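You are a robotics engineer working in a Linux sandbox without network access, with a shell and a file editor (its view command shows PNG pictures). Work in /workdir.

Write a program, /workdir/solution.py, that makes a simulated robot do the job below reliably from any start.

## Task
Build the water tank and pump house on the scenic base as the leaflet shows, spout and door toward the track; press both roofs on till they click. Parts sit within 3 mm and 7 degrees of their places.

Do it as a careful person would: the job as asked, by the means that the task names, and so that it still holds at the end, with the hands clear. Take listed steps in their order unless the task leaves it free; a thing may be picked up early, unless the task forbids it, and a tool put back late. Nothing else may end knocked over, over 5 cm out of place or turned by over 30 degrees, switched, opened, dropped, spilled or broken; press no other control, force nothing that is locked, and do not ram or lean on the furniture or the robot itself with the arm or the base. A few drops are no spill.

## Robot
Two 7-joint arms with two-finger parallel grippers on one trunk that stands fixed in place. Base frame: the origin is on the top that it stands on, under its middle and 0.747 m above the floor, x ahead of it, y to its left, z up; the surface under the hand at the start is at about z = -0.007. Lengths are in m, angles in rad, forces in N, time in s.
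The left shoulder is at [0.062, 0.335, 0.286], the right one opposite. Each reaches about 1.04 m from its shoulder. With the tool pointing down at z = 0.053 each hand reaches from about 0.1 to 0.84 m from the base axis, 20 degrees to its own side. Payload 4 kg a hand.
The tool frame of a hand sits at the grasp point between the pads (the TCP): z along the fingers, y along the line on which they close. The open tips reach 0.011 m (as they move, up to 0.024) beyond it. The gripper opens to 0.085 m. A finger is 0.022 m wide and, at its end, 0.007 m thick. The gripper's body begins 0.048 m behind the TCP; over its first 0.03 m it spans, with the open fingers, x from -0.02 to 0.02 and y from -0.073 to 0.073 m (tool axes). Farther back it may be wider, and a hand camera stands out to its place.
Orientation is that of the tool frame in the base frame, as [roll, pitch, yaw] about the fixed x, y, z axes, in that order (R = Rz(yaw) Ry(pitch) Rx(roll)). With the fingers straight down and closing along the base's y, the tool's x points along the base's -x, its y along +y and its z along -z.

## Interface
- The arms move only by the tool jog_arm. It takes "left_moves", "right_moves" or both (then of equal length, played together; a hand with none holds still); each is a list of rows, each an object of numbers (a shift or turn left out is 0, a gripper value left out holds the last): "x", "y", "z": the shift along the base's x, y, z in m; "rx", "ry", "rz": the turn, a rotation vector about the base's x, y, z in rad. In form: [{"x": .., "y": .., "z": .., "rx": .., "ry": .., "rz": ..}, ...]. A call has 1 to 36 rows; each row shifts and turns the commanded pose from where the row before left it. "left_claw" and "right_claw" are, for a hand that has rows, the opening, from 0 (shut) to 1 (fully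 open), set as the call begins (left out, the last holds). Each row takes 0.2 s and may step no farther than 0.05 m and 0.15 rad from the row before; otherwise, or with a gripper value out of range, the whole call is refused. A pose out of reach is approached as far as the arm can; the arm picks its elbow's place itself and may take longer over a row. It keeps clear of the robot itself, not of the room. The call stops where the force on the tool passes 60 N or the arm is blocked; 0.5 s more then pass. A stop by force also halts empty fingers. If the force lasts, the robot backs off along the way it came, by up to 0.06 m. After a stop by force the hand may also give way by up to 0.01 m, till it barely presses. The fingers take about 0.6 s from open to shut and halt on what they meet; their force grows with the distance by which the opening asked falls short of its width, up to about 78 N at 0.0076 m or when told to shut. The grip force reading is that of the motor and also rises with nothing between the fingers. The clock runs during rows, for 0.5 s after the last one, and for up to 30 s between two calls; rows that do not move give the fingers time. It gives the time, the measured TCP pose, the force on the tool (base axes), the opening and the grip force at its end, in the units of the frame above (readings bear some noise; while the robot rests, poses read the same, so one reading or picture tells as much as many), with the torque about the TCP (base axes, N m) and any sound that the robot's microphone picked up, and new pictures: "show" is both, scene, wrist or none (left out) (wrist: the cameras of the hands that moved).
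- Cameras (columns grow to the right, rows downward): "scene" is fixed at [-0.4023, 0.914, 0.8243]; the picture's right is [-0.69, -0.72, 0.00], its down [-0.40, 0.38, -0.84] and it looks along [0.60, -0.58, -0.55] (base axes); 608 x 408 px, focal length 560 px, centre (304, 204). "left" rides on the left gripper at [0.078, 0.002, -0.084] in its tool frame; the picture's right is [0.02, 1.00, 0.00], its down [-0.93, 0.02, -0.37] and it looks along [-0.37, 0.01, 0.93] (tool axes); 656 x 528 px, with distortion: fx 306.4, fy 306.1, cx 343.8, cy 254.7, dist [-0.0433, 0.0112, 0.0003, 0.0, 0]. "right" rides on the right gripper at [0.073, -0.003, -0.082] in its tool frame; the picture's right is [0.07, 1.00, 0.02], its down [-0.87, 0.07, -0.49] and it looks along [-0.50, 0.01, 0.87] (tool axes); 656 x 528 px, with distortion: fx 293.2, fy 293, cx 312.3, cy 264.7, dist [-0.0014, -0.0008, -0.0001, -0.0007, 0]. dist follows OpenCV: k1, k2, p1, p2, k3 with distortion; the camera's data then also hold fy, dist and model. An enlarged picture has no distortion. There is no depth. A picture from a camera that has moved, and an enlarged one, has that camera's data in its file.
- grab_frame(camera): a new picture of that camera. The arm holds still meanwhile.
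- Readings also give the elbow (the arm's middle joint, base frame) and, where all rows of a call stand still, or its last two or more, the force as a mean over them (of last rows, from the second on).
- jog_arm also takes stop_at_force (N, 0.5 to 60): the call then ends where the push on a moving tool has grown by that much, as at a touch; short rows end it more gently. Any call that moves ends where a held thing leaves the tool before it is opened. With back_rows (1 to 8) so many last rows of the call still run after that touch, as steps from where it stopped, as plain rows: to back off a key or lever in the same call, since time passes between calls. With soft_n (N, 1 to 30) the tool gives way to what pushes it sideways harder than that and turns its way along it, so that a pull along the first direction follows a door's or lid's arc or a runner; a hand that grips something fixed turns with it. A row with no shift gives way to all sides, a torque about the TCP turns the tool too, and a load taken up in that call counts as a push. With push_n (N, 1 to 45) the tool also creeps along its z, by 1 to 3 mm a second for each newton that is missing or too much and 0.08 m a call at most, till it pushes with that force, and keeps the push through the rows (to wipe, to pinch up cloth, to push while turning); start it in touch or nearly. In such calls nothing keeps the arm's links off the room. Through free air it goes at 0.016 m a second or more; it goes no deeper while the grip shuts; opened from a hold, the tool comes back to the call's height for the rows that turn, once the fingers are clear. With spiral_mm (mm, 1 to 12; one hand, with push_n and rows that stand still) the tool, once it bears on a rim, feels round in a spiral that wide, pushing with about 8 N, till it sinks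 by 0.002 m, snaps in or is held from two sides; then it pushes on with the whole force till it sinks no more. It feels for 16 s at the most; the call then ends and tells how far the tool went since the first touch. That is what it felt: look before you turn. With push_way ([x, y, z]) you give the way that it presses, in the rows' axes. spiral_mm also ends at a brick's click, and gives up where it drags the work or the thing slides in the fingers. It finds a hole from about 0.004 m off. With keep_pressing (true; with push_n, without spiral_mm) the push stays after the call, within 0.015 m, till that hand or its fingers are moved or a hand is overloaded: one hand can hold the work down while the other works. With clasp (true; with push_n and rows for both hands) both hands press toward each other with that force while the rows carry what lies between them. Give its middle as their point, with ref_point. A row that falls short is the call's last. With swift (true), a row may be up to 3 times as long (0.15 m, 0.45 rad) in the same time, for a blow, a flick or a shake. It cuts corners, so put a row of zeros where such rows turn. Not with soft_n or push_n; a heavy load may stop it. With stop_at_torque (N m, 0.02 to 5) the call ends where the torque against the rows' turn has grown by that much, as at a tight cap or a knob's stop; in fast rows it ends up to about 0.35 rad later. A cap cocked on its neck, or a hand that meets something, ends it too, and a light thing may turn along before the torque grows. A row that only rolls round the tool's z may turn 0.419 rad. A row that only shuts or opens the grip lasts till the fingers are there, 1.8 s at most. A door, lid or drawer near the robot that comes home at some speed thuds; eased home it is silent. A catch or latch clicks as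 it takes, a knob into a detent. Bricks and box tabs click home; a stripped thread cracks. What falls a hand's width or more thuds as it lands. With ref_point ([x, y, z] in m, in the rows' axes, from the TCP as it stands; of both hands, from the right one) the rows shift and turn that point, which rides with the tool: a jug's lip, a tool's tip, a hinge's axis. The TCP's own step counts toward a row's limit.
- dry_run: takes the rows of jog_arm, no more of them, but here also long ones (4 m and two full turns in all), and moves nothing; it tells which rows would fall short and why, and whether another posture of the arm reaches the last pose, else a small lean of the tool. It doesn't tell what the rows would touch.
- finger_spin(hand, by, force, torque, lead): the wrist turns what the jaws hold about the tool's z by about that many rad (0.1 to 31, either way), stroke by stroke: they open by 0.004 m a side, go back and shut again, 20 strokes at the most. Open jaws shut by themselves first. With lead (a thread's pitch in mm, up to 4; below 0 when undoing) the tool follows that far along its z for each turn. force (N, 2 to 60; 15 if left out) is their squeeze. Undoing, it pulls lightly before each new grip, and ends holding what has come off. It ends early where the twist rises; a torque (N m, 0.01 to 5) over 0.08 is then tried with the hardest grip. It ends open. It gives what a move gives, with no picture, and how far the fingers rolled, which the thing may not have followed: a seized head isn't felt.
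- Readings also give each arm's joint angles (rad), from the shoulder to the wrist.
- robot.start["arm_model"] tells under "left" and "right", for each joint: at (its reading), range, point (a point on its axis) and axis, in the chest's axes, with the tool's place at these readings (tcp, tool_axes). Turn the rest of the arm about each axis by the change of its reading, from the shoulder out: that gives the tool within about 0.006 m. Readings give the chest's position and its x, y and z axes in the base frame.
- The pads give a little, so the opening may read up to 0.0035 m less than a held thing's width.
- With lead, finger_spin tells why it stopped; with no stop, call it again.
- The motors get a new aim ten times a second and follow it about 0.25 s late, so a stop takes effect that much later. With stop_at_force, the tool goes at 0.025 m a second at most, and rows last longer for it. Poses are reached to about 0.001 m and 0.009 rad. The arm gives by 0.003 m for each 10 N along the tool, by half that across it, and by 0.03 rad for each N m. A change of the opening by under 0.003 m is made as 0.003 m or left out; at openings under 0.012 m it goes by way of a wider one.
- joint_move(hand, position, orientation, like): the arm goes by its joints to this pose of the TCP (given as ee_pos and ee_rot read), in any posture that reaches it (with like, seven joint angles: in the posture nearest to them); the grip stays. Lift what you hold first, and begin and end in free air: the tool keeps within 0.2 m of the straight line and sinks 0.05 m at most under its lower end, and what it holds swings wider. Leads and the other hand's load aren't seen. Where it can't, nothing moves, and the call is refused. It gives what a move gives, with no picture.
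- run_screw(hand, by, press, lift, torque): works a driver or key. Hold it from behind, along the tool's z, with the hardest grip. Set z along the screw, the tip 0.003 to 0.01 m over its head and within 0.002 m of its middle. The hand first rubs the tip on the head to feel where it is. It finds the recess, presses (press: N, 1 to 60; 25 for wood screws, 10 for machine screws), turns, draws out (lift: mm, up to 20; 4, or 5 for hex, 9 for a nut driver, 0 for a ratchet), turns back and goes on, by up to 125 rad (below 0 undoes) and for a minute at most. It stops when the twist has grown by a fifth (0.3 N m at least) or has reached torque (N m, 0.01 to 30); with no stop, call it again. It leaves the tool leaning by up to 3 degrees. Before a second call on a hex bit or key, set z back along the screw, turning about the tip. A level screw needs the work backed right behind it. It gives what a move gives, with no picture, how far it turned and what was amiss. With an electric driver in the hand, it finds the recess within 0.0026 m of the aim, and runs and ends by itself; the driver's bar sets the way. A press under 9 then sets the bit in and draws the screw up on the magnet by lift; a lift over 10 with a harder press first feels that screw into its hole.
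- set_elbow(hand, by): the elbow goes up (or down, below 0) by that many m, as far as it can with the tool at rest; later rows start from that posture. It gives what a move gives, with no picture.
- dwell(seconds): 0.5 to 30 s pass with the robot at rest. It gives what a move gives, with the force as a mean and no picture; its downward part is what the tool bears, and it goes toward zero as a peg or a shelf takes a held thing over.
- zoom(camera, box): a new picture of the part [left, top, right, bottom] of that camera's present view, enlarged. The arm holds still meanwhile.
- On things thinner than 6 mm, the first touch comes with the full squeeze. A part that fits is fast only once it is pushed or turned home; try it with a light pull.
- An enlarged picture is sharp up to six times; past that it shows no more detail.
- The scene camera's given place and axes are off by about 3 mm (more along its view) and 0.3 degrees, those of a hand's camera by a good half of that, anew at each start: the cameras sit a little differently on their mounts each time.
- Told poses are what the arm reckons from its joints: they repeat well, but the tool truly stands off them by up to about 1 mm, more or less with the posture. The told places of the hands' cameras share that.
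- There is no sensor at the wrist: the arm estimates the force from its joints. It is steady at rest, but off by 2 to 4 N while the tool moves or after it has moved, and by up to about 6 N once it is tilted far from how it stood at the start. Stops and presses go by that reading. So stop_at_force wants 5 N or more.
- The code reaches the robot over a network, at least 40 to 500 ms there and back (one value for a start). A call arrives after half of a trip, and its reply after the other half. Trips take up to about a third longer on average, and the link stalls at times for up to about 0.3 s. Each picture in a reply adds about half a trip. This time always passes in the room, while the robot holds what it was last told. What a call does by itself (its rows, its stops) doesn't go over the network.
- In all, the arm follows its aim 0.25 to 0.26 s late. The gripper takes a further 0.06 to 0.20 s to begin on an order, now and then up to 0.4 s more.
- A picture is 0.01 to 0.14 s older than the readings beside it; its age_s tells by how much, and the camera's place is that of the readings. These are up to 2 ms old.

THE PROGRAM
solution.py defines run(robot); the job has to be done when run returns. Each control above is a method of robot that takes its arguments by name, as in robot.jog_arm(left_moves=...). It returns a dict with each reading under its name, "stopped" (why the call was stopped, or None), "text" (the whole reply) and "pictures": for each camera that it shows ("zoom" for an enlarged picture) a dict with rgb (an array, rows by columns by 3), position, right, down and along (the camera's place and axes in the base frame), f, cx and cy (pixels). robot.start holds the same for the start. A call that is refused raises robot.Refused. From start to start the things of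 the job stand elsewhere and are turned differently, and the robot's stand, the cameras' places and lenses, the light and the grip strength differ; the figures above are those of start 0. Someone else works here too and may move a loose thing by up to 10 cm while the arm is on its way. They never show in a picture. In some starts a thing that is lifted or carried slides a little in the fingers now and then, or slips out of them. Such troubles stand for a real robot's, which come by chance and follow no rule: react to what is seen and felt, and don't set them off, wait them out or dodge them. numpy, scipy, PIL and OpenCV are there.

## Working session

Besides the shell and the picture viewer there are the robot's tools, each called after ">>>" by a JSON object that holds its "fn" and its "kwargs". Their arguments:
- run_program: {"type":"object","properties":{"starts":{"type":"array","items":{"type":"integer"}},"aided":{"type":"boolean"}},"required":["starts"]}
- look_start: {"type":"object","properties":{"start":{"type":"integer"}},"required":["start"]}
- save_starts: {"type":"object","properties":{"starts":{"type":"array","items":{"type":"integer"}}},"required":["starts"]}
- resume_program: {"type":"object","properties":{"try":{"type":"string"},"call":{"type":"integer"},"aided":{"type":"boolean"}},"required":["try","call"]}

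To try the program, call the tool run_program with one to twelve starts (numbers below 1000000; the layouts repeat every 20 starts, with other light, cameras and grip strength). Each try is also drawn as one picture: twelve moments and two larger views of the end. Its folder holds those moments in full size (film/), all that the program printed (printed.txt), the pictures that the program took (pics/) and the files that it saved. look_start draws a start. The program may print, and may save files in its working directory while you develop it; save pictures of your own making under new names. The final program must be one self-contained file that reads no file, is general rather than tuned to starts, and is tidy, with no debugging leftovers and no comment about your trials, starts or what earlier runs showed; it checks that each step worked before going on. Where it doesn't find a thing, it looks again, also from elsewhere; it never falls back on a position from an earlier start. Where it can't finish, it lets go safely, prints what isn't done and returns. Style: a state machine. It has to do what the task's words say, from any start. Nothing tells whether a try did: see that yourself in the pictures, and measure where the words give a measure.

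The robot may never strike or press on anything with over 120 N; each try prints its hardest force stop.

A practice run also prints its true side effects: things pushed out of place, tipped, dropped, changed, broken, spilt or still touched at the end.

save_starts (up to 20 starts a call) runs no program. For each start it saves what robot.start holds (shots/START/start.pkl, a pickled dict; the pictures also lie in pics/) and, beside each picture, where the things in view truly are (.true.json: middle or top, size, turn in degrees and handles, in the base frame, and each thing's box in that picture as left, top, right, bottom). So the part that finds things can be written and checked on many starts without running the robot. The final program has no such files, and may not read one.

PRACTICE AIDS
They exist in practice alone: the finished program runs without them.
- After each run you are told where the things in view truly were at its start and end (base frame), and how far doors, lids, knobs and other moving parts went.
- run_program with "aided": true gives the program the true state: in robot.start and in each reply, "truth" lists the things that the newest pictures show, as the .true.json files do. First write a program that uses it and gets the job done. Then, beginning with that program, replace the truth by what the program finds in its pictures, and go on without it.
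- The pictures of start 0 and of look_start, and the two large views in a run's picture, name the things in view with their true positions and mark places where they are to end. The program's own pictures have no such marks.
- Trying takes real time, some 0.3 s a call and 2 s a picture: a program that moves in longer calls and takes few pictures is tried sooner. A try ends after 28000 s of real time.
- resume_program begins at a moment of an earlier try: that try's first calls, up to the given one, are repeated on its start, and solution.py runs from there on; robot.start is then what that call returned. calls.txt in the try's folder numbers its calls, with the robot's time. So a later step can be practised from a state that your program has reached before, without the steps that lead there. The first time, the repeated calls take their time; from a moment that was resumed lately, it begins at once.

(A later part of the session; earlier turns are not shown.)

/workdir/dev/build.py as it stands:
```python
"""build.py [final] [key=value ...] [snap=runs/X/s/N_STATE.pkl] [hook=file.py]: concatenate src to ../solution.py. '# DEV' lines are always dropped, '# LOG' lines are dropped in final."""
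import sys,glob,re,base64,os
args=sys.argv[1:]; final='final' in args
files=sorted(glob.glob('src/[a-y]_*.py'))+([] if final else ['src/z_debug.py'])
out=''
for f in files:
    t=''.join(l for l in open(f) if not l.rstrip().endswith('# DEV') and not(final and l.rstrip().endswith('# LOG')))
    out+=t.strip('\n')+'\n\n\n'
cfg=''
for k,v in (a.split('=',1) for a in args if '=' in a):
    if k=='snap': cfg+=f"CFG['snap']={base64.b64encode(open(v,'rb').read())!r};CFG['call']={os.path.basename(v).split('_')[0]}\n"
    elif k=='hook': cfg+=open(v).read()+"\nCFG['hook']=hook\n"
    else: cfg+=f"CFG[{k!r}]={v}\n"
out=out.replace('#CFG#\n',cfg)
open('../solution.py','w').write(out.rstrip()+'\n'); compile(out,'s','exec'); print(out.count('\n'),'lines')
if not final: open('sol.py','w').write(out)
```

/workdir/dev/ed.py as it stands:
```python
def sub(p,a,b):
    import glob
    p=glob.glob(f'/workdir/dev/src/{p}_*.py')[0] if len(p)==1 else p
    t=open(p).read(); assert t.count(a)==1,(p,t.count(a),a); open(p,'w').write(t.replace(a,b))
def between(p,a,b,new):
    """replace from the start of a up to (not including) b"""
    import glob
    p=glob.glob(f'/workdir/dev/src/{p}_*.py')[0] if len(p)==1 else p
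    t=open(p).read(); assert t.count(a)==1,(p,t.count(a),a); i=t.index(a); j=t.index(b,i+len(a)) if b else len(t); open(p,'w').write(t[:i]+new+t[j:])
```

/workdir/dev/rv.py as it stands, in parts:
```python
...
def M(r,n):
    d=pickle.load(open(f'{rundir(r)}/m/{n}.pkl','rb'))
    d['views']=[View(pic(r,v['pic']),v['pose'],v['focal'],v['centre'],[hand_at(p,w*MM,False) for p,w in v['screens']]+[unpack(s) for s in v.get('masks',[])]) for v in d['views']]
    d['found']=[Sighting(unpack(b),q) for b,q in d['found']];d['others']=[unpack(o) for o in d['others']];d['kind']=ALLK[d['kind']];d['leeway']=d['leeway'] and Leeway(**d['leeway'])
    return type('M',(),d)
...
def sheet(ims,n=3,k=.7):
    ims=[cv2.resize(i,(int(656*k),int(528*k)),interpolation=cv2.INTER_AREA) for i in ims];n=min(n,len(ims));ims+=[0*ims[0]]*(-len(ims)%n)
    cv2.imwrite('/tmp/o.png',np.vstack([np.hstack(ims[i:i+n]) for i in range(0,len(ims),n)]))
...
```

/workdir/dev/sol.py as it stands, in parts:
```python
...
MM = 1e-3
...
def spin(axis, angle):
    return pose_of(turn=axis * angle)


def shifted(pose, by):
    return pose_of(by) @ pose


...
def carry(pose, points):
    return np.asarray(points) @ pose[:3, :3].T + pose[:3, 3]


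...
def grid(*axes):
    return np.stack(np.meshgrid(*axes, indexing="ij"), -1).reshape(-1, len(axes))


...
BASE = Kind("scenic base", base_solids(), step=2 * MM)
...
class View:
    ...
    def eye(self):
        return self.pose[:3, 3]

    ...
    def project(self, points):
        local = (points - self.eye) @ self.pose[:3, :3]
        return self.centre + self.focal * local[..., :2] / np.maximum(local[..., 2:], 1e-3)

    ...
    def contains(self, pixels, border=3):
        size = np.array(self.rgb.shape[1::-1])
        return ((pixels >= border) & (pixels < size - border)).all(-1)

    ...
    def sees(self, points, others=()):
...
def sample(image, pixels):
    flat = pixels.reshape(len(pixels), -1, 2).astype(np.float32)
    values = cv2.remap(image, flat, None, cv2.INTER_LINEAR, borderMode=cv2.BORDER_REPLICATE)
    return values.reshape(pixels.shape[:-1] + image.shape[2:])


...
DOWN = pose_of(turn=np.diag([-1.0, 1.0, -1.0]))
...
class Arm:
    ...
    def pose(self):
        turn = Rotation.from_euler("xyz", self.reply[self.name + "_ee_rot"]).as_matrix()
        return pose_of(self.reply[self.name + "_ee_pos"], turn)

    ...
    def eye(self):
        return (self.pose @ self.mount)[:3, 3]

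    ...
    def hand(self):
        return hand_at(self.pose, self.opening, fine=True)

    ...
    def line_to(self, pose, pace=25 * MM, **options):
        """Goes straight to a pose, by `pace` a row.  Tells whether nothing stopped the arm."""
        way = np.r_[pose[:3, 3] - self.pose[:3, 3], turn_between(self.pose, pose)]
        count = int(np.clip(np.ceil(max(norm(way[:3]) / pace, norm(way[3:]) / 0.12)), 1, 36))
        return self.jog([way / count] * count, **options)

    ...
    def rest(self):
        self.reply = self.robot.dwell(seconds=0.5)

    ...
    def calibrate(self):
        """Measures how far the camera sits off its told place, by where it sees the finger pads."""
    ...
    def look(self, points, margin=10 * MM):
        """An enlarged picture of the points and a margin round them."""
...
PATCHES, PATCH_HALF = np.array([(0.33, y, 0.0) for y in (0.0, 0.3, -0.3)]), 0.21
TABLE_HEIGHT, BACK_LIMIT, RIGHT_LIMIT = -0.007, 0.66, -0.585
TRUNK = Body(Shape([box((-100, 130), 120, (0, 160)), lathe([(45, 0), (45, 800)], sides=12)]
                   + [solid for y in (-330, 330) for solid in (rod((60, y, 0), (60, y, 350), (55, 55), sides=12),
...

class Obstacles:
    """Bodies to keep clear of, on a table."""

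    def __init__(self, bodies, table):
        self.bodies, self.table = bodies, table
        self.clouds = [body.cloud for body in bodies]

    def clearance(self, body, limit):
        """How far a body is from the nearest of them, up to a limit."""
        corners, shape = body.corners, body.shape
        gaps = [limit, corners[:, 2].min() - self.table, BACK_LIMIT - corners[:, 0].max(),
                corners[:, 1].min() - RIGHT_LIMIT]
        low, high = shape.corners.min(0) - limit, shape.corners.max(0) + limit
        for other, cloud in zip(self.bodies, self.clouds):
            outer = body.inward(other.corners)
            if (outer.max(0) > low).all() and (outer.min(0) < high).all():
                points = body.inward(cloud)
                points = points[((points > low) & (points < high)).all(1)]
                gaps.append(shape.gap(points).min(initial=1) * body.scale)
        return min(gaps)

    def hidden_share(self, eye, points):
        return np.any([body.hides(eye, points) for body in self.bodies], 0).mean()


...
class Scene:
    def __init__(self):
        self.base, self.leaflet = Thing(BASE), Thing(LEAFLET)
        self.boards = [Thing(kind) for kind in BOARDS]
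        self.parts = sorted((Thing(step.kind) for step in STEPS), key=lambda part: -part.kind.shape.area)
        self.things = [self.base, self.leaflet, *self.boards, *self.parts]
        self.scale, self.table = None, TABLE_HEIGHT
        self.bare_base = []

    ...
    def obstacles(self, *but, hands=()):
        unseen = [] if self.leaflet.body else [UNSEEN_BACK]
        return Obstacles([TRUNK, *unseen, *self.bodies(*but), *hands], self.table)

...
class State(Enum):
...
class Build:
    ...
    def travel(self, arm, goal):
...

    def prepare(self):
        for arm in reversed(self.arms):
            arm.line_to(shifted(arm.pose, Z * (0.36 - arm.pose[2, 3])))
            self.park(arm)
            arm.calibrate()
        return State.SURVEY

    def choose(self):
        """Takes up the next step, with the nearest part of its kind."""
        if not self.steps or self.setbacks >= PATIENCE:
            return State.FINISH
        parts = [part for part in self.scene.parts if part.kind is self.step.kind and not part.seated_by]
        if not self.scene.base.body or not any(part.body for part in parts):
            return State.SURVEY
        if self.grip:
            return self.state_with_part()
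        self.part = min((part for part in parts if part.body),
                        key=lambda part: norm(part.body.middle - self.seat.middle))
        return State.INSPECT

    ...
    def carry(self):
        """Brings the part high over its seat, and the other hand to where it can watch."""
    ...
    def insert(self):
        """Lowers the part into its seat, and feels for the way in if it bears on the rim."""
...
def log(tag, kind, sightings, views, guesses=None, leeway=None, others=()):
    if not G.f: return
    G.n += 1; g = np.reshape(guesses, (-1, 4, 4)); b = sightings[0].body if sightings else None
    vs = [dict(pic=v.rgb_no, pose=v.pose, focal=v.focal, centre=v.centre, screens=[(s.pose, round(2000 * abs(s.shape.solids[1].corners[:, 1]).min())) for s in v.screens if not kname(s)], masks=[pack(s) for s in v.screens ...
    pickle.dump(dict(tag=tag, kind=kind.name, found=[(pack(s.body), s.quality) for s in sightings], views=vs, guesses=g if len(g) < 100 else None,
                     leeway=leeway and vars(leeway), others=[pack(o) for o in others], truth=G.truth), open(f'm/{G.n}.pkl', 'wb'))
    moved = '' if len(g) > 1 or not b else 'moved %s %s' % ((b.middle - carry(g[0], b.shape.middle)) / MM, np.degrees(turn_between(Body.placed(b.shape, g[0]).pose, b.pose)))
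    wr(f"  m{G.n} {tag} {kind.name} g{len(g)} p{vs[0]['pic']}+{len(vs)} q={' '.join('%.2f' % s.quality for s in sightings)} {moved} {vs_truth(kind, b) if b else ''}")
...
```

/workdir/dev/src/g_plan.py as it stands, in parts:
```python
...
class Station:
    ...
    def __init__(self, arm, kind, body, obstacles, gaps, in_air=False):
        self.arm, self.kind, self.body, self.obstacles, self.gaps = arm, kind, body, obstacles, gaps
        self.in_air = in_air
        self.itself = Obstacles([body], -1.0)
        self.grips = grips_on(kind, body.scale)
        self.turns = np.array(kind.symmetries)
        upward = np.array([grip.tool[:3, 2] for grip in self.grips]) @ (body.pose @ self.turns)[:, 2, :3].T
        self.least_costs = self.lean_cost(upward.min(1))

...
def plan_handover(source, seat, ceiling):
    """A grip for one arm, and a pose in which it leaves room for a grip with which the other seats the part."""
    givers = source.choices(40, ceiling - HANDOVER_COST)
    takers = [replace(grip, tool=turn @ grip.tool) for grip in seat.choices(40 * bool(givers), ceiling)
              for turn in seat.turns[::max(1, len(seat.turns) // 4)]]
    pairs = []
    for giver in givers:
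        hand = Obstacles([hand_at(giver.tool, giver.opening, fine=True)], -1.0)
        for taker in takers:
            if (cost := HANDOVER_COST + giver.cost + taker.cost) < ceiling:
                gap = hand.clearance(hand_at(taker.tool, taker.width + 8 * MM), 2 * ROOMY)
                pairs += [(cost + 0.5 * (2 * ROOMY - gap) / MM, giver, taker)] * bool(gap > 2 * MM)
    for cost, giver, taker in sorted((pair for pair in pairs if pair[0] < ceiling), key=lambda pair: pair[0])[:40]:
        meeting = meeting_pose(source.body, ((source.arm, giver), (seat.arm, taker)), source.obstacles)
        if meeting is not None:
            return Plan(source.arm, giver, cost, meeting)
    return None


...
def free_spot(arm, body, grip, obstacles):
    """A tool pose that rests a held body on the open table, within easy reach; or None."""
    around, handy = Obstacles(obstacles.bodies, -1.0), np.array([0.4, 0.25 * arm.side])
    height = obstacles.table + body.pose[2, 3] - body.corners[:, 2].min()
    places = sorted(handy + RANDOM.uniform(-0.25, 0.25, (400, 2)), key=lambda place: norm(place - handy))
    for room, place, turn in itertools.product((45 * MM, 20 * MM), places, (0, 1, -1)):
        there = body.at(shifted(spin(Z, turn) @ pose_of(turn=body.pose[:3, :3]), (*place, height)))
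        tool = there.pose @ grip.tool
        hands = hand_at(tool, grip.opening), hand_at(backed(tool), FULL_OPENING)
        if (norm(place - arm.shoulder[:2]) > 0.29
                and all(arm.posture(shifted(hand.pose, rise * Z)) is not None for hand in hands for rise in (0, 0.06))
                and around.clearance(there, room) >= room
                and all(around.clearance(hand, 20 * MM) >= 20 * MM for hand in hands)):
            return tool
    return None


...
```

View /tmp/o.png

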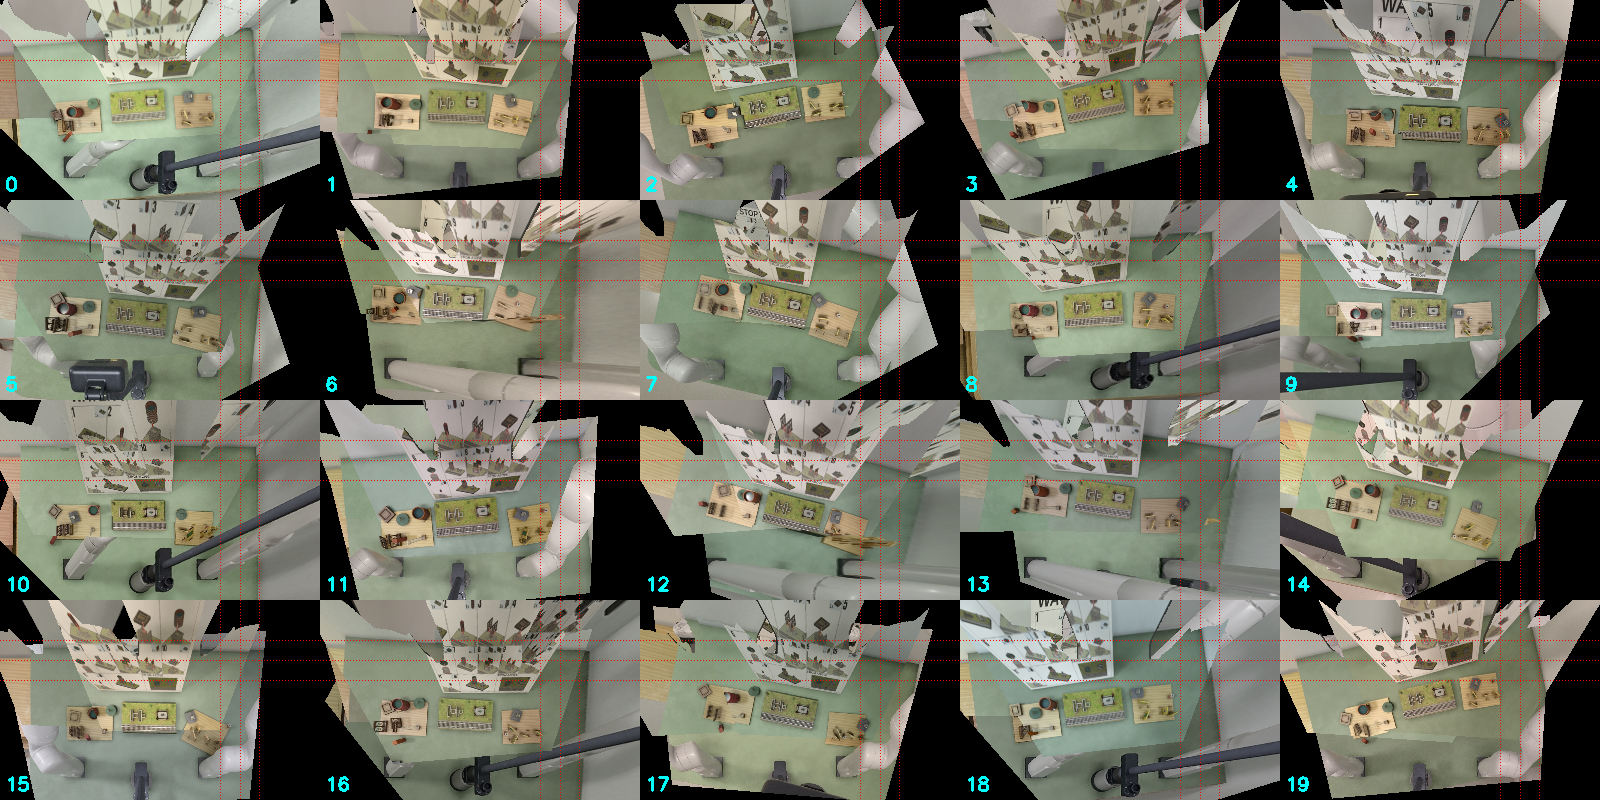

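```bash
cd /workdir/dev; cat > /tmp/e.py <<'EOF'
from ed import *
sub('f','''TABLE_HEIGHT, BACK_LIMIT, RIGHT_LIMIT = -0.007, 0.66, -0.585
''','''TABLE_HEIGHT = -0.007
UNSEEN_WALLS = ((X, 0.6), (-Y, 0.4))
''')
between('f','class Obstacles:','        low, high = shape.corners.min(0) - limit','''def find_walls(views):
    """The walls at which the green table top ends, behind and to the right, as (direction, distance); or None."""
    distances, offsets = np.arange(0.38, 0.95, 5 * MM), np.arange(-0.8, 0.8, 10 * MM)

    def edge(heading, nearest):
        points = carry(spin(Z, heading), grid(distances, offsets, [TABLE_HEIGHT]))
        lengths = 0
        for view in views:
            tones = sample(cv2.blur(view.tones, (3, 3)), view.project(points).reshape(len(distances), -1, 2))
            red = np.where(view.sees(points).reshape(tones.shape[:2]), tones[..., 0], np.nan)
            lengths += ((red[4:] - red[:-4] > 0.05) & (red[:-4] < -0.05)).sum(1) * 10 * MM
        lengths = ndimage.uniform_filter(lengths * (distances[2:-2] > nearest), 3)
        return lengths.max(), carry(spin(Z, heading), X), distances[2 + lengths.argmax()] - 20 * MM

    corners = [(edge(heading, 0.58), edge(heading - np.pi / 2, 0.4)) for heading in np.arange(-0.5, 0.5, 0.01)]
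    best = max(corners, key=lambda edges: edges[0][0] * edges[1][0])
    return [wall for length, *wall in best if length > 0.2]


class Obstacles:
    """Bodies to keep clear of, on a table between walls."""

    def __init__(self, bodies, table=-1.0, walls=()):
        self.bodies, self.table, self.walls = bodies, table, walls
        self.clouds = [body.cloud for body in bodies]

    def clearance(self, body, limit):
        """How far a body is from the nearest of them, up to a limit."""
        corners, shape = body.corners, body.shape
        gaps = [limit, corners[:, 2].min() - self.table]
        gaps += [distance - (corners @ direction).max() for direction, distance in self.walls]
''')
sub('f','self.scale, self.table = None, TABLE_HEIGHT','self.scale, self.table, self.walls = None, TABLE_HEIGHT, UNSEEN_WALLS')
sub('f','*hands], self.table)','*hands], self.table, self.walls)')
sub('g','Obstacles([body], -1.0)','Obstacles([body])')
sub('g','fine=True)], -1.0)','fine=True)])')
sub('g','Obstacles(obstacles.bodies, -1.0)','Obstacles(obstacles.bodies, walls=obstacles.walls)')
between('h','    def prepare(self):','    def choose(self):','''    def prepare(self):
        """Raises the hands, checks their cameras, and looks for the room's walls."""
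        views = []
        for arm, aside, headings in zip(self.arms, (0.35, -0.2), ((0.3,), (-0.5, -1.5))):
            arm.line_to(shifted(arm.pose, Z * (0.36 - arm.pose[2, 3])))
            for heading in headings:
                self.travel(arm, shifted(spin(Z, heading) @ spin(Y, -0.4) @ DOWN, (0.38, aside, 0.36)))
                arm.rest()
                views.append(arm.look(arm.hand.corners, 1.0))
            arm.calibrate()
        log("walls", BASE, [], views, np.eye(4))  # LOG
        self.scene.walls = find_walls(views)
        return State.SURVEY

''')
EOF
PYTHONPATH=. python /tmp/e.py; cat > /tmp/hook.py <<'EOF'
def hook(b,state):
    if state is not State.PREPARE: print([(round(np.degrees(np.arctan2(d[1],d[0]))),round(x,3)) for d,x in b.scene.walls],[a.mount_error/MM for a in b.arms]); raise KeyboardInterrupt
EOF
python build.py hook=/tmp/hook.py; grep -n "pads" ../runs/012*/log.txt | cut -c1-150
```

```text
2138 lines
../runs/012_start1/log.txt:5:  m1 pads pads g1 p1+1 q=0.66 moved [ 0.2 -0.1 -0.6] [ 0.  0. -0.] 
../runs/012_start1/log.txt:9:  m2 pads pads g1 p2+1 q=0.67 moved [-1.2  1.1  0.3] [0. 0. 0.] 
../runs/012_start12/log.txt:5:  m1 pads pads g1 p1+1 q=0.73 moved [ 0.1  1.2 -1. ] [-0. -0.  0.] 
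../runs/012_start12/log.txt:9:  m2 pads pads g1 p2+1 q=0.76 moved [ 0.8 -0.8  1.7] [ 0.  0. -0.] 
../runs/012_start15/log.txt:5:  m1 pads pads g1 p1+1 q=0.69 moved [-0.1 -0.7 -3.9] [-0.  0. -0.] 
../runs/012_start15/log.txt:9:  m2 pads pads g1 p2+1 q=0.72 moved [ 0.5 -1.7  0.3] [ 0. -0. -0.] 
../runs/012_start17/log.txt:5:  m1 pads pads g1 p1+1 q=0.73 moved [ 0.7  1.1 -2.8] [-0. -0.  0.] 
../runs/012_start17/log.txt:9:  m2 pads pads g1 p2+1 q=0.71 moved [ 1.9 -0.6  2.5] [ 0. -0. -0.] 
../runs/012_start2/log.txt:5:  m1 pads pads g1 p1+1 q=0.72 moved [ 1.1  2.5 -4.4] [-0.  0. -0.] 
../runs/012_start2/log.txt:10:  m2 pads pads g1 p2+1 q=0.71 moved [ 1.  -2.7  1.2] [0. 0. 0.] 
../runs/012_start5/log.txt:5:  m1 pads pads g1 p1+1 q=0.75 moved [-0.4 -0.3 -1.3] [ 0.  0. -0.] 
../runs/012_start5/log.txt:9:  m2 pads pads g1 p2+1 q=0.71 moved [ 2.4 -2.5  0.6] [-0. -0. -0.] 
```

>>> {"fn": "run_program", "kwargs": {"starts": [18,10,13,12,7,11,19,2,6,16], "aided": true}}

```text
start 18: the program ran to its end; ended at 37 s after 21 calls; force stops 0; side effects: none; picture: runs/013_start18/film.png
truly, at the start (base frame, m): scenic base middle [0.362, 0.032, 0.019], turned -83.0 degrees; red pipe casing middle [0.236, 0.32, 0.023], turned -76.0 degrees; timber frame middle [0.237, 0.408, 0.023], turned 97.0 degrees; timber frame middle [0.243, 0.358, 0.023], turned 97.0 degrees; tank platform middle [0.347, 0.421, 0.003], turned -79.0 degrees; water tank middle [0.367, 0.233, 0.021], turned -36.0 degrees; white model ladder middle [0.259, 0.24, 0.048], turned -83.0 degrees; door wall middle [0.322, -0.221, 0.015], turned -23.0 degrees; two-window wall middle [0.383, -0.207, 0.015], turned 80.0 degrees; end wall middle [0.342, -0.311, 0.015], turned 174.0 degrees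; end wall middle [0.329, -0.349, 0.015], turned 118.0 degrees; brick chimney middle [0.414, -0.345, 0.008], turned 70.0 degrees; round green roof middle [0.333, 0.321, 0.012], turned -47.0 degrees; grey gabled roof middle [0.434, -0.18, 0.01], turned -84.0 degrees; water stop leaflet middle [0.58, 0.156, 0.123], turned -81.0 degrees; water tank parts board middle [0.294, 0.325, -0.002], turned -83.0 degrees
truly, at the end (base frame, m): scenic base middle [0.362, 0.032, 0.019], turned -83.0 degrees; red pipe casing middle [0.236, 0.32, 0.023], turned -76.0 degrees; timber frame middle [0.237, 0.408, 0.023], turned 97.0 degrees; timber frame middle [0.243, 0.358, 0.023], turned 97.0 degrees; tank platform middle [0.347, 0.421, 0.003], turned -79.0 degrees; water tank middle [0.367, 0.233, 0.021], turned -36.0 degrees; white model ladder middle [0.259, 0.24, 0.048], turned -83.0 degrees; door wall middle [0.322, -0.221, 0.015], turned -23.0 degrees; two-window wall middle [0.383, -0.207, 0.015], turned 80.0 degrees; end wall middle [0.342, -0.311, 0.015], turned 174.0 degrees; end wall middle [0.329, -0.349, 0.015], turned 118.0 degrees; brick chimney middle [0.414, -0.345, 0.008], turned 70.0 degrees; round green roof middle [0.333, 0.321, 0.012], turned -47.0 degrees; grey gabled roof middle [0.434, -0.18, 0.01], turned -84.0 degrees; pump house parts board middle [0.38, -0.264, 0.002], turned -84.0 degrees; water tank parts board middle [0.294, 0.325, -0.002], turned -83.0 degrees
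[(7, np.float64(0.69)), (-83, np.float64(0.585))] [array([ 3.3, -0.4, -0.5]), array([ 2.1, -0.1, -4.2])]
debug stop 
real 29 s, cpu 3 s, 21 calls, 5 pictures

start 10: the program ran to its end; ended at 24 s after 21 calls; force stops 0; side effects: none; picture: runs/013_start10/film.png
truly, at the start (base frame, m): scenic base middle [0.323, 0.01, 0.023], turned -90.0 degrees; red pipe casing middle [0.197, 0.44, 0.021], turned 53.0 degrees; timber frame middle [0.253, 0.391, 0.027], turned 90.0 degrees; timber frame middle [0.258, 0.359, 0.027], turned 90.0 degrees; tank platform middle [0.342, 0.429, 0.007], turned 52.0 degrees; water tank middle [0.352, 0.223, 0.025], turned 37.0 degrees; white model ladder middle [0.252, 0.238, 0.049], turned -90.0 degrees; door wall middle [0.218, -0.221, 0.019], turned -179.0 degrees; two-window wall middle [0.255, -0.207, 0.019], turned 82.0 degrees; end wall middle [0.229, -0.295, 0.019], turned 177.0 degrees; end wall middle [0.237, -0.325, 0.019], turned 72.0 degrees; brick chimney middle [0.267, -0.32, 0.013], turned -36.0 degrees; round green roof middle [0.329, -0.202, 0.017], turned 56.0 degrees; grey gabled roof middle [0.314, 0.328, 0.015], turned 20.0 degrees; water stop leaflet middle [0.532, 0.057, 0.13], turned -89.0 degrees; pump house parts board middle [0.263, -0.267, 0.007], turned -93.0 degrees
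truly, at the end (base frame, m): scenic base middle [0.323, 0.01, 0.023], turned -90.0 degrees; red pipe casing middle [0.197, 0.44, 0.021], turned 53.0 degrees; timber frame middle [0.253, 0.391, 0.027], turned 90.0 degrees; timber frame middle [0.258, 0.359, 0.027], turned 90.0 degrees; tank platform middle [0.342, 0.429, 0.007], turned 52.0 degrees; water tank middle [0.352, 0.223, 0.025], turned 37.0 degrees; white model ladder middle [0.252, 0.238, 0.049], turned -90.0 degrees; door wall middle [0.218, -0.221, 0.019], turned -179.0 degrees; two-window wall middle [0.255, -0.207, 0.019], turned 82.0 degrees; end wall middle [0.229, -0.295, 0.019], turned 177.0 degrees; end wall middle [0.237, -0.325, 0.019], turned 72.0 degrees; brick chimney middle [0.267, -0.32, 0.013], turned -36.0 degrees; round green roof middle [0.329, -0.202, 0.017], turned 56.0 degrees; grey gabled roof middle [0.314, 0.328, 0.015], turned 20.0 degrees; water tank parts board middle [0.294, 0.31, 0.004], turned -90.0 degrees; pump house parts board middle [0.263, -0.267, 0.007], turned -93.0 degrees
[(0, np.float64(0.655)), (-90, np.float64(0.575))] [array([ 1.6, -0.2, -1.4]), array([-1. , -0.2,  2. ])]
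debug stop 
real 22 s, cpu 3 s, 21 calls, 5 pictures

start 13: the program ran to its end; ended at 25 s after 21 calls; force stops 0; side effects: none; picture: runs/013_start13/film.png
truly, at the start (base frame, m): scenic base middle [0.4, -0.025, 0.023], turned -99.0 degrees; red pipe casing middle [0.35, 0.417, 0.021], turned 136.0 degrees; timber frame middle [0.385, 0.367, 0.027], turned 81.0 degrees; timber frame middle [0.377, 0.319, 0.027], turned 81.0 degrees; tank platform middle [0.494, 0.347, 0.008], turned -95.0 degrees; water tank middle [0.445, 0.283, 0.025], turned 129.0 degrees; white model ladder middle [0.361, 0.208, 0.05], turned -99.0 degrees; door wall middle [0.322, -0.239, 0.019], turned -80.0 degrees; two-window wall middle [0.281, -0.252, 0.019], turned 162.0 degrees; end wall middle [0.286, -0.329, 0.019], turned -180.0 degrees; end wall middle [0.29, -0.371, 0.019], turned 70.0 degrees; brick chimney middle [0.317, -0.349, 0.013], turned -118.0 degrees; round green roof middle [0.455, 0.169, 0.016], turned 69.0 degrees; grey gabled roof middle [0.378, -0.41, 0.012], turned 148.0 degrees; water tank parts board middle [0.415, 0.276, 0.003], turned -99.0 degrees; water stop leaflet middle [0.626, 0.015, 0.129], turned -95.0 degrees
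truly, at the end (base frame, m): scenic base middle [0.4, -0.025, 0.023], turned -99.0 degrees; red pipe casing middle [0.35, 0.417, 0.021], turned 136.0 degrees; timber frame middle [0.385, 0.367, 0.027], turned 81.0 degrees; timber frame middle [0.377, 0.319, 0.027], turned 81.0 degrees; tank platform middle [0.494, 0.347, 0.008], turned -95.0 degrees; water tank middle [0.445, 0.283, 0.025], turned 129.0 degrees; white model ladder middle [0.361, 0.208, 0.05], turned -99.0 degrees; door wall middle [0.322, -0.239, 0.019], turned -80.0 degrees; two-window wall middle [0.281, -0.252, 0.019], turned 162.0 degrees; end wall middle [0.286, -0.329, 0.019], turned -180.0 degrees; end wall middle [0.29, -0.371, 0.019], turned 70.0 degrees; brick chimney middle [0.317, -0.349, 0.013], turned -118.0 degrees; round green roof middle [0.455, 0.169, 0.016], turned 69.0 degrees; grey gabled roof middle [0.378, -0.41, 0.012], turned 148.0 degrees; water tank parts board middle [0.415, 0.276, 0.003], turned -99.0 degrees; pump house parts board middle [0.32, -0.297, 0.007], turned -90.0 degrees
[(-9, np.float64(0.73)), (-99, np.float64(0.55))] [array([ 1.3,  0.2, -1.2]), array([ 1.6, -0.1, -2.2])]
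debug stop 
real 22 s, cpu 3 s, 21 calls, 5 pictures

start 12: the program ran to its end; ended at 29 s after 21 calls; force stops 0; side effects: none; picture: runs/013_start12/film.png
truly, at the start (base frame, m): scenic base middle [0.332, -0.063, 0.02], turned -105.0 degrees; red pipe casing middle [0.378, 0.373, 0.018], turned -77.0 degrees; timber frame middle [0.358, 0.331, 0.024], turned 75.0 degrees; timber frame middle [0.345, 0.283, 0.024], turned 75.0 degrees; tank platform middle [0.446, 0.282, 0.005], turned 14.0 degrees; water tank middle [0.401, 0.125, 0.022], turned -68.0 degrees; white model ladder middle [0.316, 0.171, 0.048], turned -105.0 degrees; door wall middle [0.249, -0.264, 0.016], turned -158.0 degrees; two-window wall middle [0.21, -0.262, 0.016], turned -100.0 degrees; end wall middle [0.209, -0.335, 0.016], turned -112.0 degrees; end wall middle [0.186, -0.394, 0.016], turned -49.0 degrees; brick chimney middle [0.232, -0.227, 0.01], turned -83.0 degrees; round green roof middle [0.423, 0.193, 0.013], turned -179.0 degrees; grey gabled roof middle [0.311, -0.273, 0.011], turned -14.0 degrees; water stop leaflet middle [0.533, -0.083, 0.125], turned -103.0 degrees; water tank parts board middle [0.379, 0.235, 0.0], turned -105.0 degrees
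truly, at the end (base frame, m): scenic base middle [0.332, -0.063, 0.02], turned -105.0 degrees; red pipe casing middle [0.378, 0.373, 0.018], turned -77.0 degrees; timber frame middle [0.358, 0.331, 0.024], turned 75.0 degrees; timber frame middle [0.345, 0.283, 0.024], turned 75.0 degrees; tank platform middle [0.446, 0.282, 0.005], turned 14.0 degrees; water tank middle [0.401, 0.125, 0.022], turned -68.0 degrees; white model ladder middle [0.316, 0.171, 0.048], turned -105.0 degrees; door wall middle [0.249, -0.264, 0.016], turned -158.0 degrees; two-window wall middle [0.21, -0.262, 0.016], turned -100.0 degrees; end wall middle [0.209, -0.335, 0.016], turned -112.0 degrees; end wall middle [0.186, -0.394, 0.016], turned -49.0 degrees; brick chimney middle [0.232, -0.227, 0.01], turned -83.0 degrees; round green roof middle [0.423, 0.193, 0.013], turned -179.0 degrees; grey gabled roof middle [0.311, -0.273, 0.011], turned -14.0 degrees; water stop leaflet middle [0.533, -0.083, 0.125], turned -103.0 degrees; water tank parts board middle [0.379, 0.235, 0.0], turned -105.0 degrees
[(-15, np.float64(0.665)), (-105, np.float64(0.555))] [array([ 0.5, -0.6,  1.8]), array([ 0.7,  0.6, -0.8])]
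debug stop 
real 25 s, cpu 3 s, 21 calls, 5 pictures

start 7: the program ran to its end; ended at 37 s after 21 calls; force stops 0; side effects: none; picture: runs/013_start7/film.png
truly, at the start (base frame, m): scenic base middle [0.375, 0.004, 0.023], turned -103.0 degrees; red pipe casing middle [0.364, 0.293, 0.027], turned -95.0 degrees; timber frame middle [0.389, 0.4, 0.027], turned 77.0 degrees; timber frame middle [0.36, 0.334, 0.027], turned 67.0 degrees; tank platform middle [0.458, 0.383, 0.007], turned 83.0 degrees; water tank middle [0.456, 0.298, 0.025], turned 51.0 degrees; white model ladder middle [0.351, 0.236, 0.052], turned -103.0 degrees; door wall middle [0.271, -0.193, 0.019], turned 77.0 degrees; two-window wall middle [0.316, -0.206, 0.019], turned 83.0 degrees; end wall middle [0.248, -0.28, 0.019], turned 161.0 degrees; end wall middle [0.224, -0.333, 0.019], turned 168.0 degrees; brick chimney middle [0.33, -0.277, 0.013], turned 19.0 degrees; round green roof middle [0.458, 0.171, 0.016], turned 164.0 degrees; grey gabled roof middle [0.401, -0.187, 0.014], turned 37.0 degrees; water stop leaflet middle [0.598, 0.049, 0.127], turned -100.0 degrees; water tank parts board middle [0.413, 0.303, 0.002], turned -103.0 degrees
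truly, at the end (base frame, m): scenic base middle [0.375, 0.004, 0.023], turned -103.0 degrees; red pipe casing middle [0.364, 0.293, 0.027], turned -95.0 degrees; timber frame middle [0.389, 0.4, 0.027], turned 77.0 degrees; timber frame middle [0.36, 0.334, 0.027], turned 67.0 degrees; tank platform middle [0.458, 0.383, 0.007], turned 83.0 degrees; water tank middle [0.456, 0.298, 0.025], turned 51.0 degrees; white model ladder middle [0.351, 0.236, 0.052], turned -103.0 degrees; door wall middle [0.271, -0.193, 0.019], turned 77.0 degrees; two-window wall middle [0.316, -0.206, 0.019], turned 83.0 degrees; end wall middle [0.248, -0.28, 0.019], turned 161.0 degrees; end wall middle [0.224, -0.333, 0.019], turned 168.0 degrees; brick chimney middle [0.33, -0.277, 0.013], turned 19.0 degrees; round green roof middle [0.458, 0.171, 0.016], turned 164.0 degrees; grey gabled roof middle [0.401, -0.187, 0.014], turned 37.0 degrees; water tank parts board middle [0.413, 0.303, 0.002], turned -103.0 degrees; pump house parts board middle [0.293, -0.261, 0.006], turned -109.0 degrees
[(-13, np.float64(0.695)), (-103, np.float64(0.49))] [array([0.2, 0.4, 2.3]), array([-0.2,  0.5, -0.6])]
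debug stop 
real 30 s, cpu 3 s, 21 calls, 5 pictures

start 11: the program ran to its end; ended at 25 s after 21 calls; force stops 0; side effects: none; picture: runs/013_start11/film.png
truly, at the start (base frame, m): scenic base middle [0.315, -0.033, 0.027], turned -85.0 degrees; red pipe casing middle [0.212, 0.271, 0.031], turned -87.0 degrees; timber frame middle [0.181, 0.368, 0.031], turned 104.0 degrees; timber frame middle [0.206, 0.299, 0.031], turned -85.0 degrees; tank platform middle [0.33, 0.358, 0.01], turned -44.0 degrees; water tank middle [0.324, 0.17, 0.029], turned -68.0 degrees; white model ladder middle [0.218, 0.176, 0.056], turned -85.0 degrees; door wall middle [0.239, -0.307, 0.022], turned 165.0 degrees; two-window wall middle [0.206, -0.314, 0.022], turned 136.0 degrees; end wall middle [0.243, -0.389, 0.022], turned 98.0 degrees; end wall middle [0.281, -0.44, 0.022], turned -40.0 degrees; brick chimney middle [0.347, -0.404, 0.015], turned -17.0 degrees; round green roof middle [0.306, 0.278, 0.019], turned 37.0 degrees; grey gabled roof middle [0.329, -0.296, 0.017], turned -109.0 degrees; water stop leaflet middle [0.521, -0.073, 0.13], turned -84.0 degrees; water tank parts board middle [0.258, 0.263, 0.005], turned -85.0 degrees
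truly, at the end (base frame, m): scenic base middle [0.315, -0.033, 0.027], turned -85.0 degrees; red pipe casing middle [0.212, 0.271, 0.031], turned -87.0 degrees; timber frame middle [0.181, 0.368, 0.031], turned 104.0 degrees; timber frame middle [0.206, 0.299, 0.031], turned -85.0 degrees; tank platform middle [0.33, 0.358, 0.01], turned -44.0 degrees; water tank middle [0.324, 0.17, 0.029], turned -68.0 degrees; white model ladder middle [0.218, 0.176, 0.056], turned -85.0 degrees; door wall middle [0.239, -0.307, 0.022], turned 165.0 degrees; two-window wall middle [0.206, -0.314, 0.022], turned 136.0 degrees; end wall middle [0.243, -0.389, 0.022], turned 98.0 degrees; end wall middle [0.281, -0.44, 0.022], turned -40.0 degrees; brick chimney middle [0.347, -0.404, 0.015], turned -17.0 degrees; round green roof middle [0.306, 0.278, 0.019], turned 37.0 degrees; grey gabled roof middle [0.329, -0.296, 0.017], turned -109.0 degrees; water stop leaflet middle [0.521, -0.073, 0.13], turned -84.0 degrees; water tank parts board middle [0.258, 0.263, 0.005], turned -85.0 degrees
[(5, np.float64(0.645)), (-85, np.float64(0.64))] [array([ 1.3, -1.9,  0.9]), array([-0.8, -1.6, -0. ])]
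debug stop 
real 22 s, cpu 3 s, 21 calls, 5 pictures

start 19: the program ran to its end; ended at 24 s after 21 calls; force stops 0; side effects: none; picture: runs/013_start19/film.png
truly, at the start (base frame, m): scenic base middle [0.402, -0.041, 0.019], turned -77.0 degrees; red pipe casing middle [0.19, 0.273, 0.017], turned 50.0 degrees; timber frame middle [0.266, 0.303, 0.023], turned 119.0 degrees; timber frame middle [0.254, 0.257, 0.023], turned 103.0 degrees; tank platform middle [0.311, 0.369, 0.003], turned -101.0 degrees; water tank middle [0.359, 0.272, 0.021], turned 49.0 degrees; white model ladder middle [0.285, 0.17, 0.045], turned -76.0 degrees; door wall middle [0.42, -0.264, 0.015], turned 33.0 degrees; two-window wall middle [0.375, -0.264, 0.015], turned -118.0 degrees; end wall middle [0.419, -0.323, 0.015], turned 101.0 degrees; end wall middle [0.426, -0.368, 0.015], turned -134.0 degrees; brick chimney middle [0.492, -0.361, 0.009], turned -162.0 degrees; round green roof middle [0.361, 0.16, 0.012], turned -114.0 degrees; grey gabled roof middle [0.477, -0.272, 0.01], turned -17.0 degrees; water stop leaflet middle [0.636, -0.059, 0.126], turned -74.0 degrees; pump house parts board middle [0.443, -0.298, 0.003], turned -82.0 degrees
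truly, at the end (base frame, m): scenic base middle [0.402, -0.041, 0.019], turned -77.0 degrees; red pipe casing middle [0.19, 0.273, 0.017], turned 50.0 degrees; timber frame middle [0.266, 0.303, 0.023], turned 119.0 degrees; timber frame middle [0.254, 0.257, 0.023], turned 103.0 degrees; tank platform middle [0.311, 0.369, 0.003], turned -101.0 degrees; water tank middle [0.359, 0.272, 0.021], turned 49.0 degrees; white model ladder middle [0.285, 0.17, 0.045], turned -76.0 degrees; door wall middle [0.42, -0.264, 0.015], turned 33.0 degrees; two-window wall middle [0.375, -0.264, 0.015], turned -118.0 degrees; end wall middle [0.419, -0.323, 0.015], turned 101.0 degrees; end wall middle [0.426, -0.368, 0.015], turned -134.0 degrees; brick chimney middle [0.492, -0.361, 0.009], turned -162.0 degrees; round green roof middle [0.361, 0.16, 0.012], turned -114.0 degrees; grey gabled roof middle [0.477, -0.272, 0.01], turned -17.0 degrees; pump house parts board middle [0.443, -0.298, 0.003], turned -82.0 degrees; water tank parts board middle [0.308, 0.25, 0.0], turned -76.0 degrees
[(13, np.float64(0.705)), (-77, np.float64(0.705))] [array([-0.7, -2.1,  1.4]), array([ 1.5, -2.2, -1.2])]
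debug stop 
real 21 s, cpu 3 s, 21 calls, 5 pictures

start 2: the program ran to its end; ended at 25 s after 21 calls; force stops 0; side effects: none; picture: runs/013_start2/film.png
truly, at the start (base frame, m): scenic base middle [0.36, 0.05, 0.028], turned -79.0 degrees; red pipe casing middle [0.166, 0.337, 0.026], turned 68.0 degrees; timber frame middle [0.214, 0.398, 0.032], turned 118.0 degrees; timber frame middle [0.221, 0.369, 0.032], turned 101.0 degrees; tank platform middle [0.306, 0.464, 0.012], turned 83.0 degrees; water tank middle [0.342, 0.35, 0.03], turned 180.0 degrees; white model ladder middle [0.244, 0.252, 0.057], turned -79.0 degrees; door wall middle [0.372, -0.154, 0.024], turned 40.0 degrees; two-window wall middle [0.334, -0.179, 0.024], turned -73.0 degrees; end wall middle [0.368, -0.262, 0.024], turned -59.0 degrees; end wall middle [0.363, -0.302, 0.024], turned -87.0 degrees; brick chimney middle [0.426, -0.304, 0.017], turned -25.0 degrees; round green roof middle [0.436, -0.163, 0.021], turned 5.0 degrees; grey gabled roof middle [0.335, 0.235, 0.019], turned -83.0 degrees; water stop leaflet middle [0.572, 0.139, 0.132], turned -80.0 degrees; pump house parts board middle [0.388, -0.216, 0.011], turned -82.0 degrees
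truly, at the end (base frame, m): scenic base middle [0.36, 0.05, 0.028], turned -79.0 degrees; red pipe casing middle [0.166, 0.337, 0.026], turned 68.0 degrees; timber frame middle [0.214, 0.398, 0.032], turned 118.0 degrees; timber frame middle [0.221, 0.369, 0.032], turned 101.0 degrees; tank platform middle [0.306, 0.464, 0.012], turned 83.0 degrees; water tank middle [0.342, 0.35, 0.03], turned 180.0 degrees; white model ladder middle [0.244, 0.252, 0.057], turned -79.0 degrees; door wall middle [0.372, -0.154, 0.024], turned 40.0 degrees; two-window wall middle [0.334, -0.179, 0.024], turned -73.0 degrees; end wall middle [0.368, -0.262, 0.024], turned -59.0 degrees; end wall middle [0.363, -0.302, 0.024], turned -87.0 degrees; brick chimney middle [0.426, -0.304, 0.017], turned -25.0 degrees; round green roof middle [0.436, -0.163, 0.021], turned 5.0 degrees; grey gabled roof middle [0.335, 0.235, 0.019], turned -83.0 degrees; pump house parts board middle [0.388, -0.216, 0.011], turned -82.0 degrees; water tank parts board middle [0.274, 0.339, 0.007], turned -79.0 degrees
[(11, np.float64(0.695)), (-79, np.float64(0.6))] [array([ 3. , -1.5,  1.5]), array([ 2. ,  1.1, -4.5])]
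debug stop 
real 23 s, cpu 3 s, 21 calls, 5 pictures

start 6: the program ran to its end; ended at 30 s after 21 calls; force stops 0; side effects: none; picture: runs/013_start6/film.png
truly, at the start (base frame, m): scenic base middle [0.385, 0.024, 0.023], turned -94.0 degrees; red pipe casing middle [0.356, 0.321, 0.026], turned 124.0 degrees; timber frame middle [0.329, 0.441, 0.027], turned 88.0 degrees; timber frame middle [0.333, 0.368, 0.027], turned 86.0 degrees; tank platform middle [0.431, 0.408, 0.007], turned 4.0 degrees; water tank middle [0.418, 0.295, 0.025], turned 76.0 degrees; white model ladder middle [0.325, 0.25, 0.051], turned -94.0 degrees; door wall middle [0.316, -0.195, 0.018], turned 72.0 degrees; two-window wall middle [0.372, -0.206, 0.018], turned 61.0 degrees; end wall middle [0.301, -0.293, 0.018], turned -125.0 degrees; end wall middle [0.305, -0.332, 0.018], turned 50.0 degrees; brick chimney middle [0.378, -0.283, 0.012], turned 176.0 degrees; round green roof middle [0.442, -0.257, 0.016], turned 21.0 degrees; grey gabled roof middle [0.438, 0.221, 0.013], turned 69.0 degrees; water stop leaflet middle [0.614, 0.004, 0.127], turned -94.0 degrees; water tank parts board middle [0.376, 0.326, 0.002], turned -94.0 degrees
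truly, at the end (base frame, m): scenic base middle [0.385, 0.024, 0.023], turned -94.0 degrees; red pipe casing middle [0.356, 0.321, 0.026], turned 124.0 degrees; timber frame middle [0.329, 0.441, 0.027], turned 88.0 degrees; timber frame middle [0.333, 0.368, 0.027], turned 86.0 degrees; tank platform middle [0.431, 0.408, 0.007], turned 4.0 degrees; water tank middle [0.418, 0.295, 0.025], turned 76.0 degrees; white model ladder middle [0.325, 0.25, 0.051], turned -94.0 degrees; door wall middle [0.316, -0.195, 0.018], turned 72.0 degrees; two-window wall middle [0.372, -0.206, 0.018], turned 61.0 degrees; end wall middle [0.301, -0.293, 0.018], turned -125.0 degrees; end wall middle [0.305, -0.332, 0.018], turned 50.0 degrees; brick chimney middle [0.378, -0.283, 0.012], turned 176.0 degrees; round green roof middle [0.442, -0.257, 0.016], turned 21.0 degrees; grey gabled roof middle [0.438, 0.221, 0.013], turned 69.0 degrees; water tank parts board middle [0.376, 0.326, 0.002], turned -94.0 degrees; pump house parts board middle [0.361, -0.261, 0.005], turned -108.0 degrees
[(-4, np.float64(0.715)), (-94, np.float64(0.525))] [array([ 1.1, -0.7,  3.5]), array([ 1.2, -2.1, -3.5])]
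debug stop 
real 25 s, cpu 3 s, 21 calls, 5 pictures

start 16: the program ran to its end; ended at 28 s after 21 calls; force stops 0; side effects: none; picture: runs/013_start16/film.png
truly, at the start (base frame, m): scenic base middle [0.329, -0.028, 0.019], turned -93.0 degrees; red pipe casing middle [0.209, 0.275, 0.016], turned 116.0 degrees; timber frame middle [0.278, 0.357, 0.022], turned 87.0 degrees; timber frame middle [0.292, 0.287, 0.022], turned 97.0 degrees; tank platform middle [0.366, 0.346, 0.004], turned 112.0 degrees; water tank middle [0.367, 0.269, 0.02], turned -106.0 degrees; white model ladder middle [0.27, 0.203, 0.045], turned -93.0 degrees; door wall middle [0.262, -0.247, 0.015], turned 44.0 degrees; two-window wall middle [0.214, -0.258, 0.015], turned -27.0 degrees; end wall middle [0.233, -0.304, 0.015], turned -110.0 degrees; end wall middle [0.246, -0.367, 0.015], turned -126.0 degrees; brick chimney middle [0.238, -0.221, 0.009], turned 89.0 degrees; round green roof middle [0.386, 0.197, 0.012], turned 24.0 degrees; grey gabled roof middle [0.326, -0.275, 0.01], turned 162.0 degrees; water stop leaflet middle [0.535, -0.125, 0.125], turned -89.0 degrees; water tank parts board middle [0.315, 0.273, 0.0], turned -93.0 degrees
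truly, at the end (base frame, m): scenic base middle [0.329, -0.028, 0.019], turned -93.0 degrees; red pipe casing middle [0.209, 0.275, 0.016], turned 116.0 degrees; timber frame middle [0.278, 0.357, 0.022], turned 87.0 degrees; timber frame middle [0.292, 0.287, 0.022], turned 97.0 degrees; tank platform middle [0.366, 0.346, 0.004], turned 112.0 degrees; water tank middle [0.367, 0.269, 0.02], turned -106.0 degrees; white model ladder middle [0.27, 0.203, 0.045], turned -93.0 degrees; door wall middle [0.262, -0.247, 0.015], turned 44.0 degrees; two-window wall middle [0.214, -0.258, 0.015], turned -27.0 degrees; end wall middle [0.233, -0.304, 0.015], turned -110.0 degrees; end wall middle [0.246, -0.367, 0.015], turned -126.0 degrees; brick chimney middle [0.238, -0.221, 0.009], turned 89.0 degrees; round green roof middle [0.386, 0.197, 0.012], turned 24.0 degrees; grey gabled roof middle [0.326, -0.275, 0.01], turned 162.0 degrees; water stop leaflet middle [0.535, -0.125, 0.125], turned -89.0 degrees; water tank parts board middle [0.315, 0.273, 0.0], turned -93.0 degrees
[(-3, np.float64(0.66)), (-93, np.float64(0.585))] [array([0.4, 2.1, 0.2]), array([-0.9, -0.1, -1.3])]
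debug stop 
real 23 s, cpu 3 s, 21 calls, 5 pictures
```

```bash
cd /workdir/dev; cat > /tmp/w2.py <<'EOF'
import sys; sys.path.insert(0,'/workdir/dev')
from rv import *
ims=[]
for st in (18,10,13,7,19):
    n=[int(l.split()[0][1:]) for l in open(f'/workdir/runs/013_start{st}/log.txt') if ' walls ' in l][0]
    m=M(f'013_start{st}',n);t=time.time();W=find_walls(m.views);print(st,time.time()-t)
    for v in m.views:
        im=v.rgb[...,::-1].copy()
        for d,x in W:
            P=d*(x+.02)+np.outer(np.arange(-1,1,.02),np.cross(Z,d))-.007*Z
            for p in v.project(P)[v.contains(v.project(P))]: cv2.circle(im,tuple(map(int,p)),3,(0,0,255),-1)
        ims.append(im)
sheet([ims[3*j+i] for i in range(3) for j in range(5)],5,.48)
EOF
python /tmp/w2.py
```

```text
18 1.4488847255706787
10 1.4858028888702393
13 1.4790277481079102
7 1.4339556694030762
19 1.3863623142242432
```

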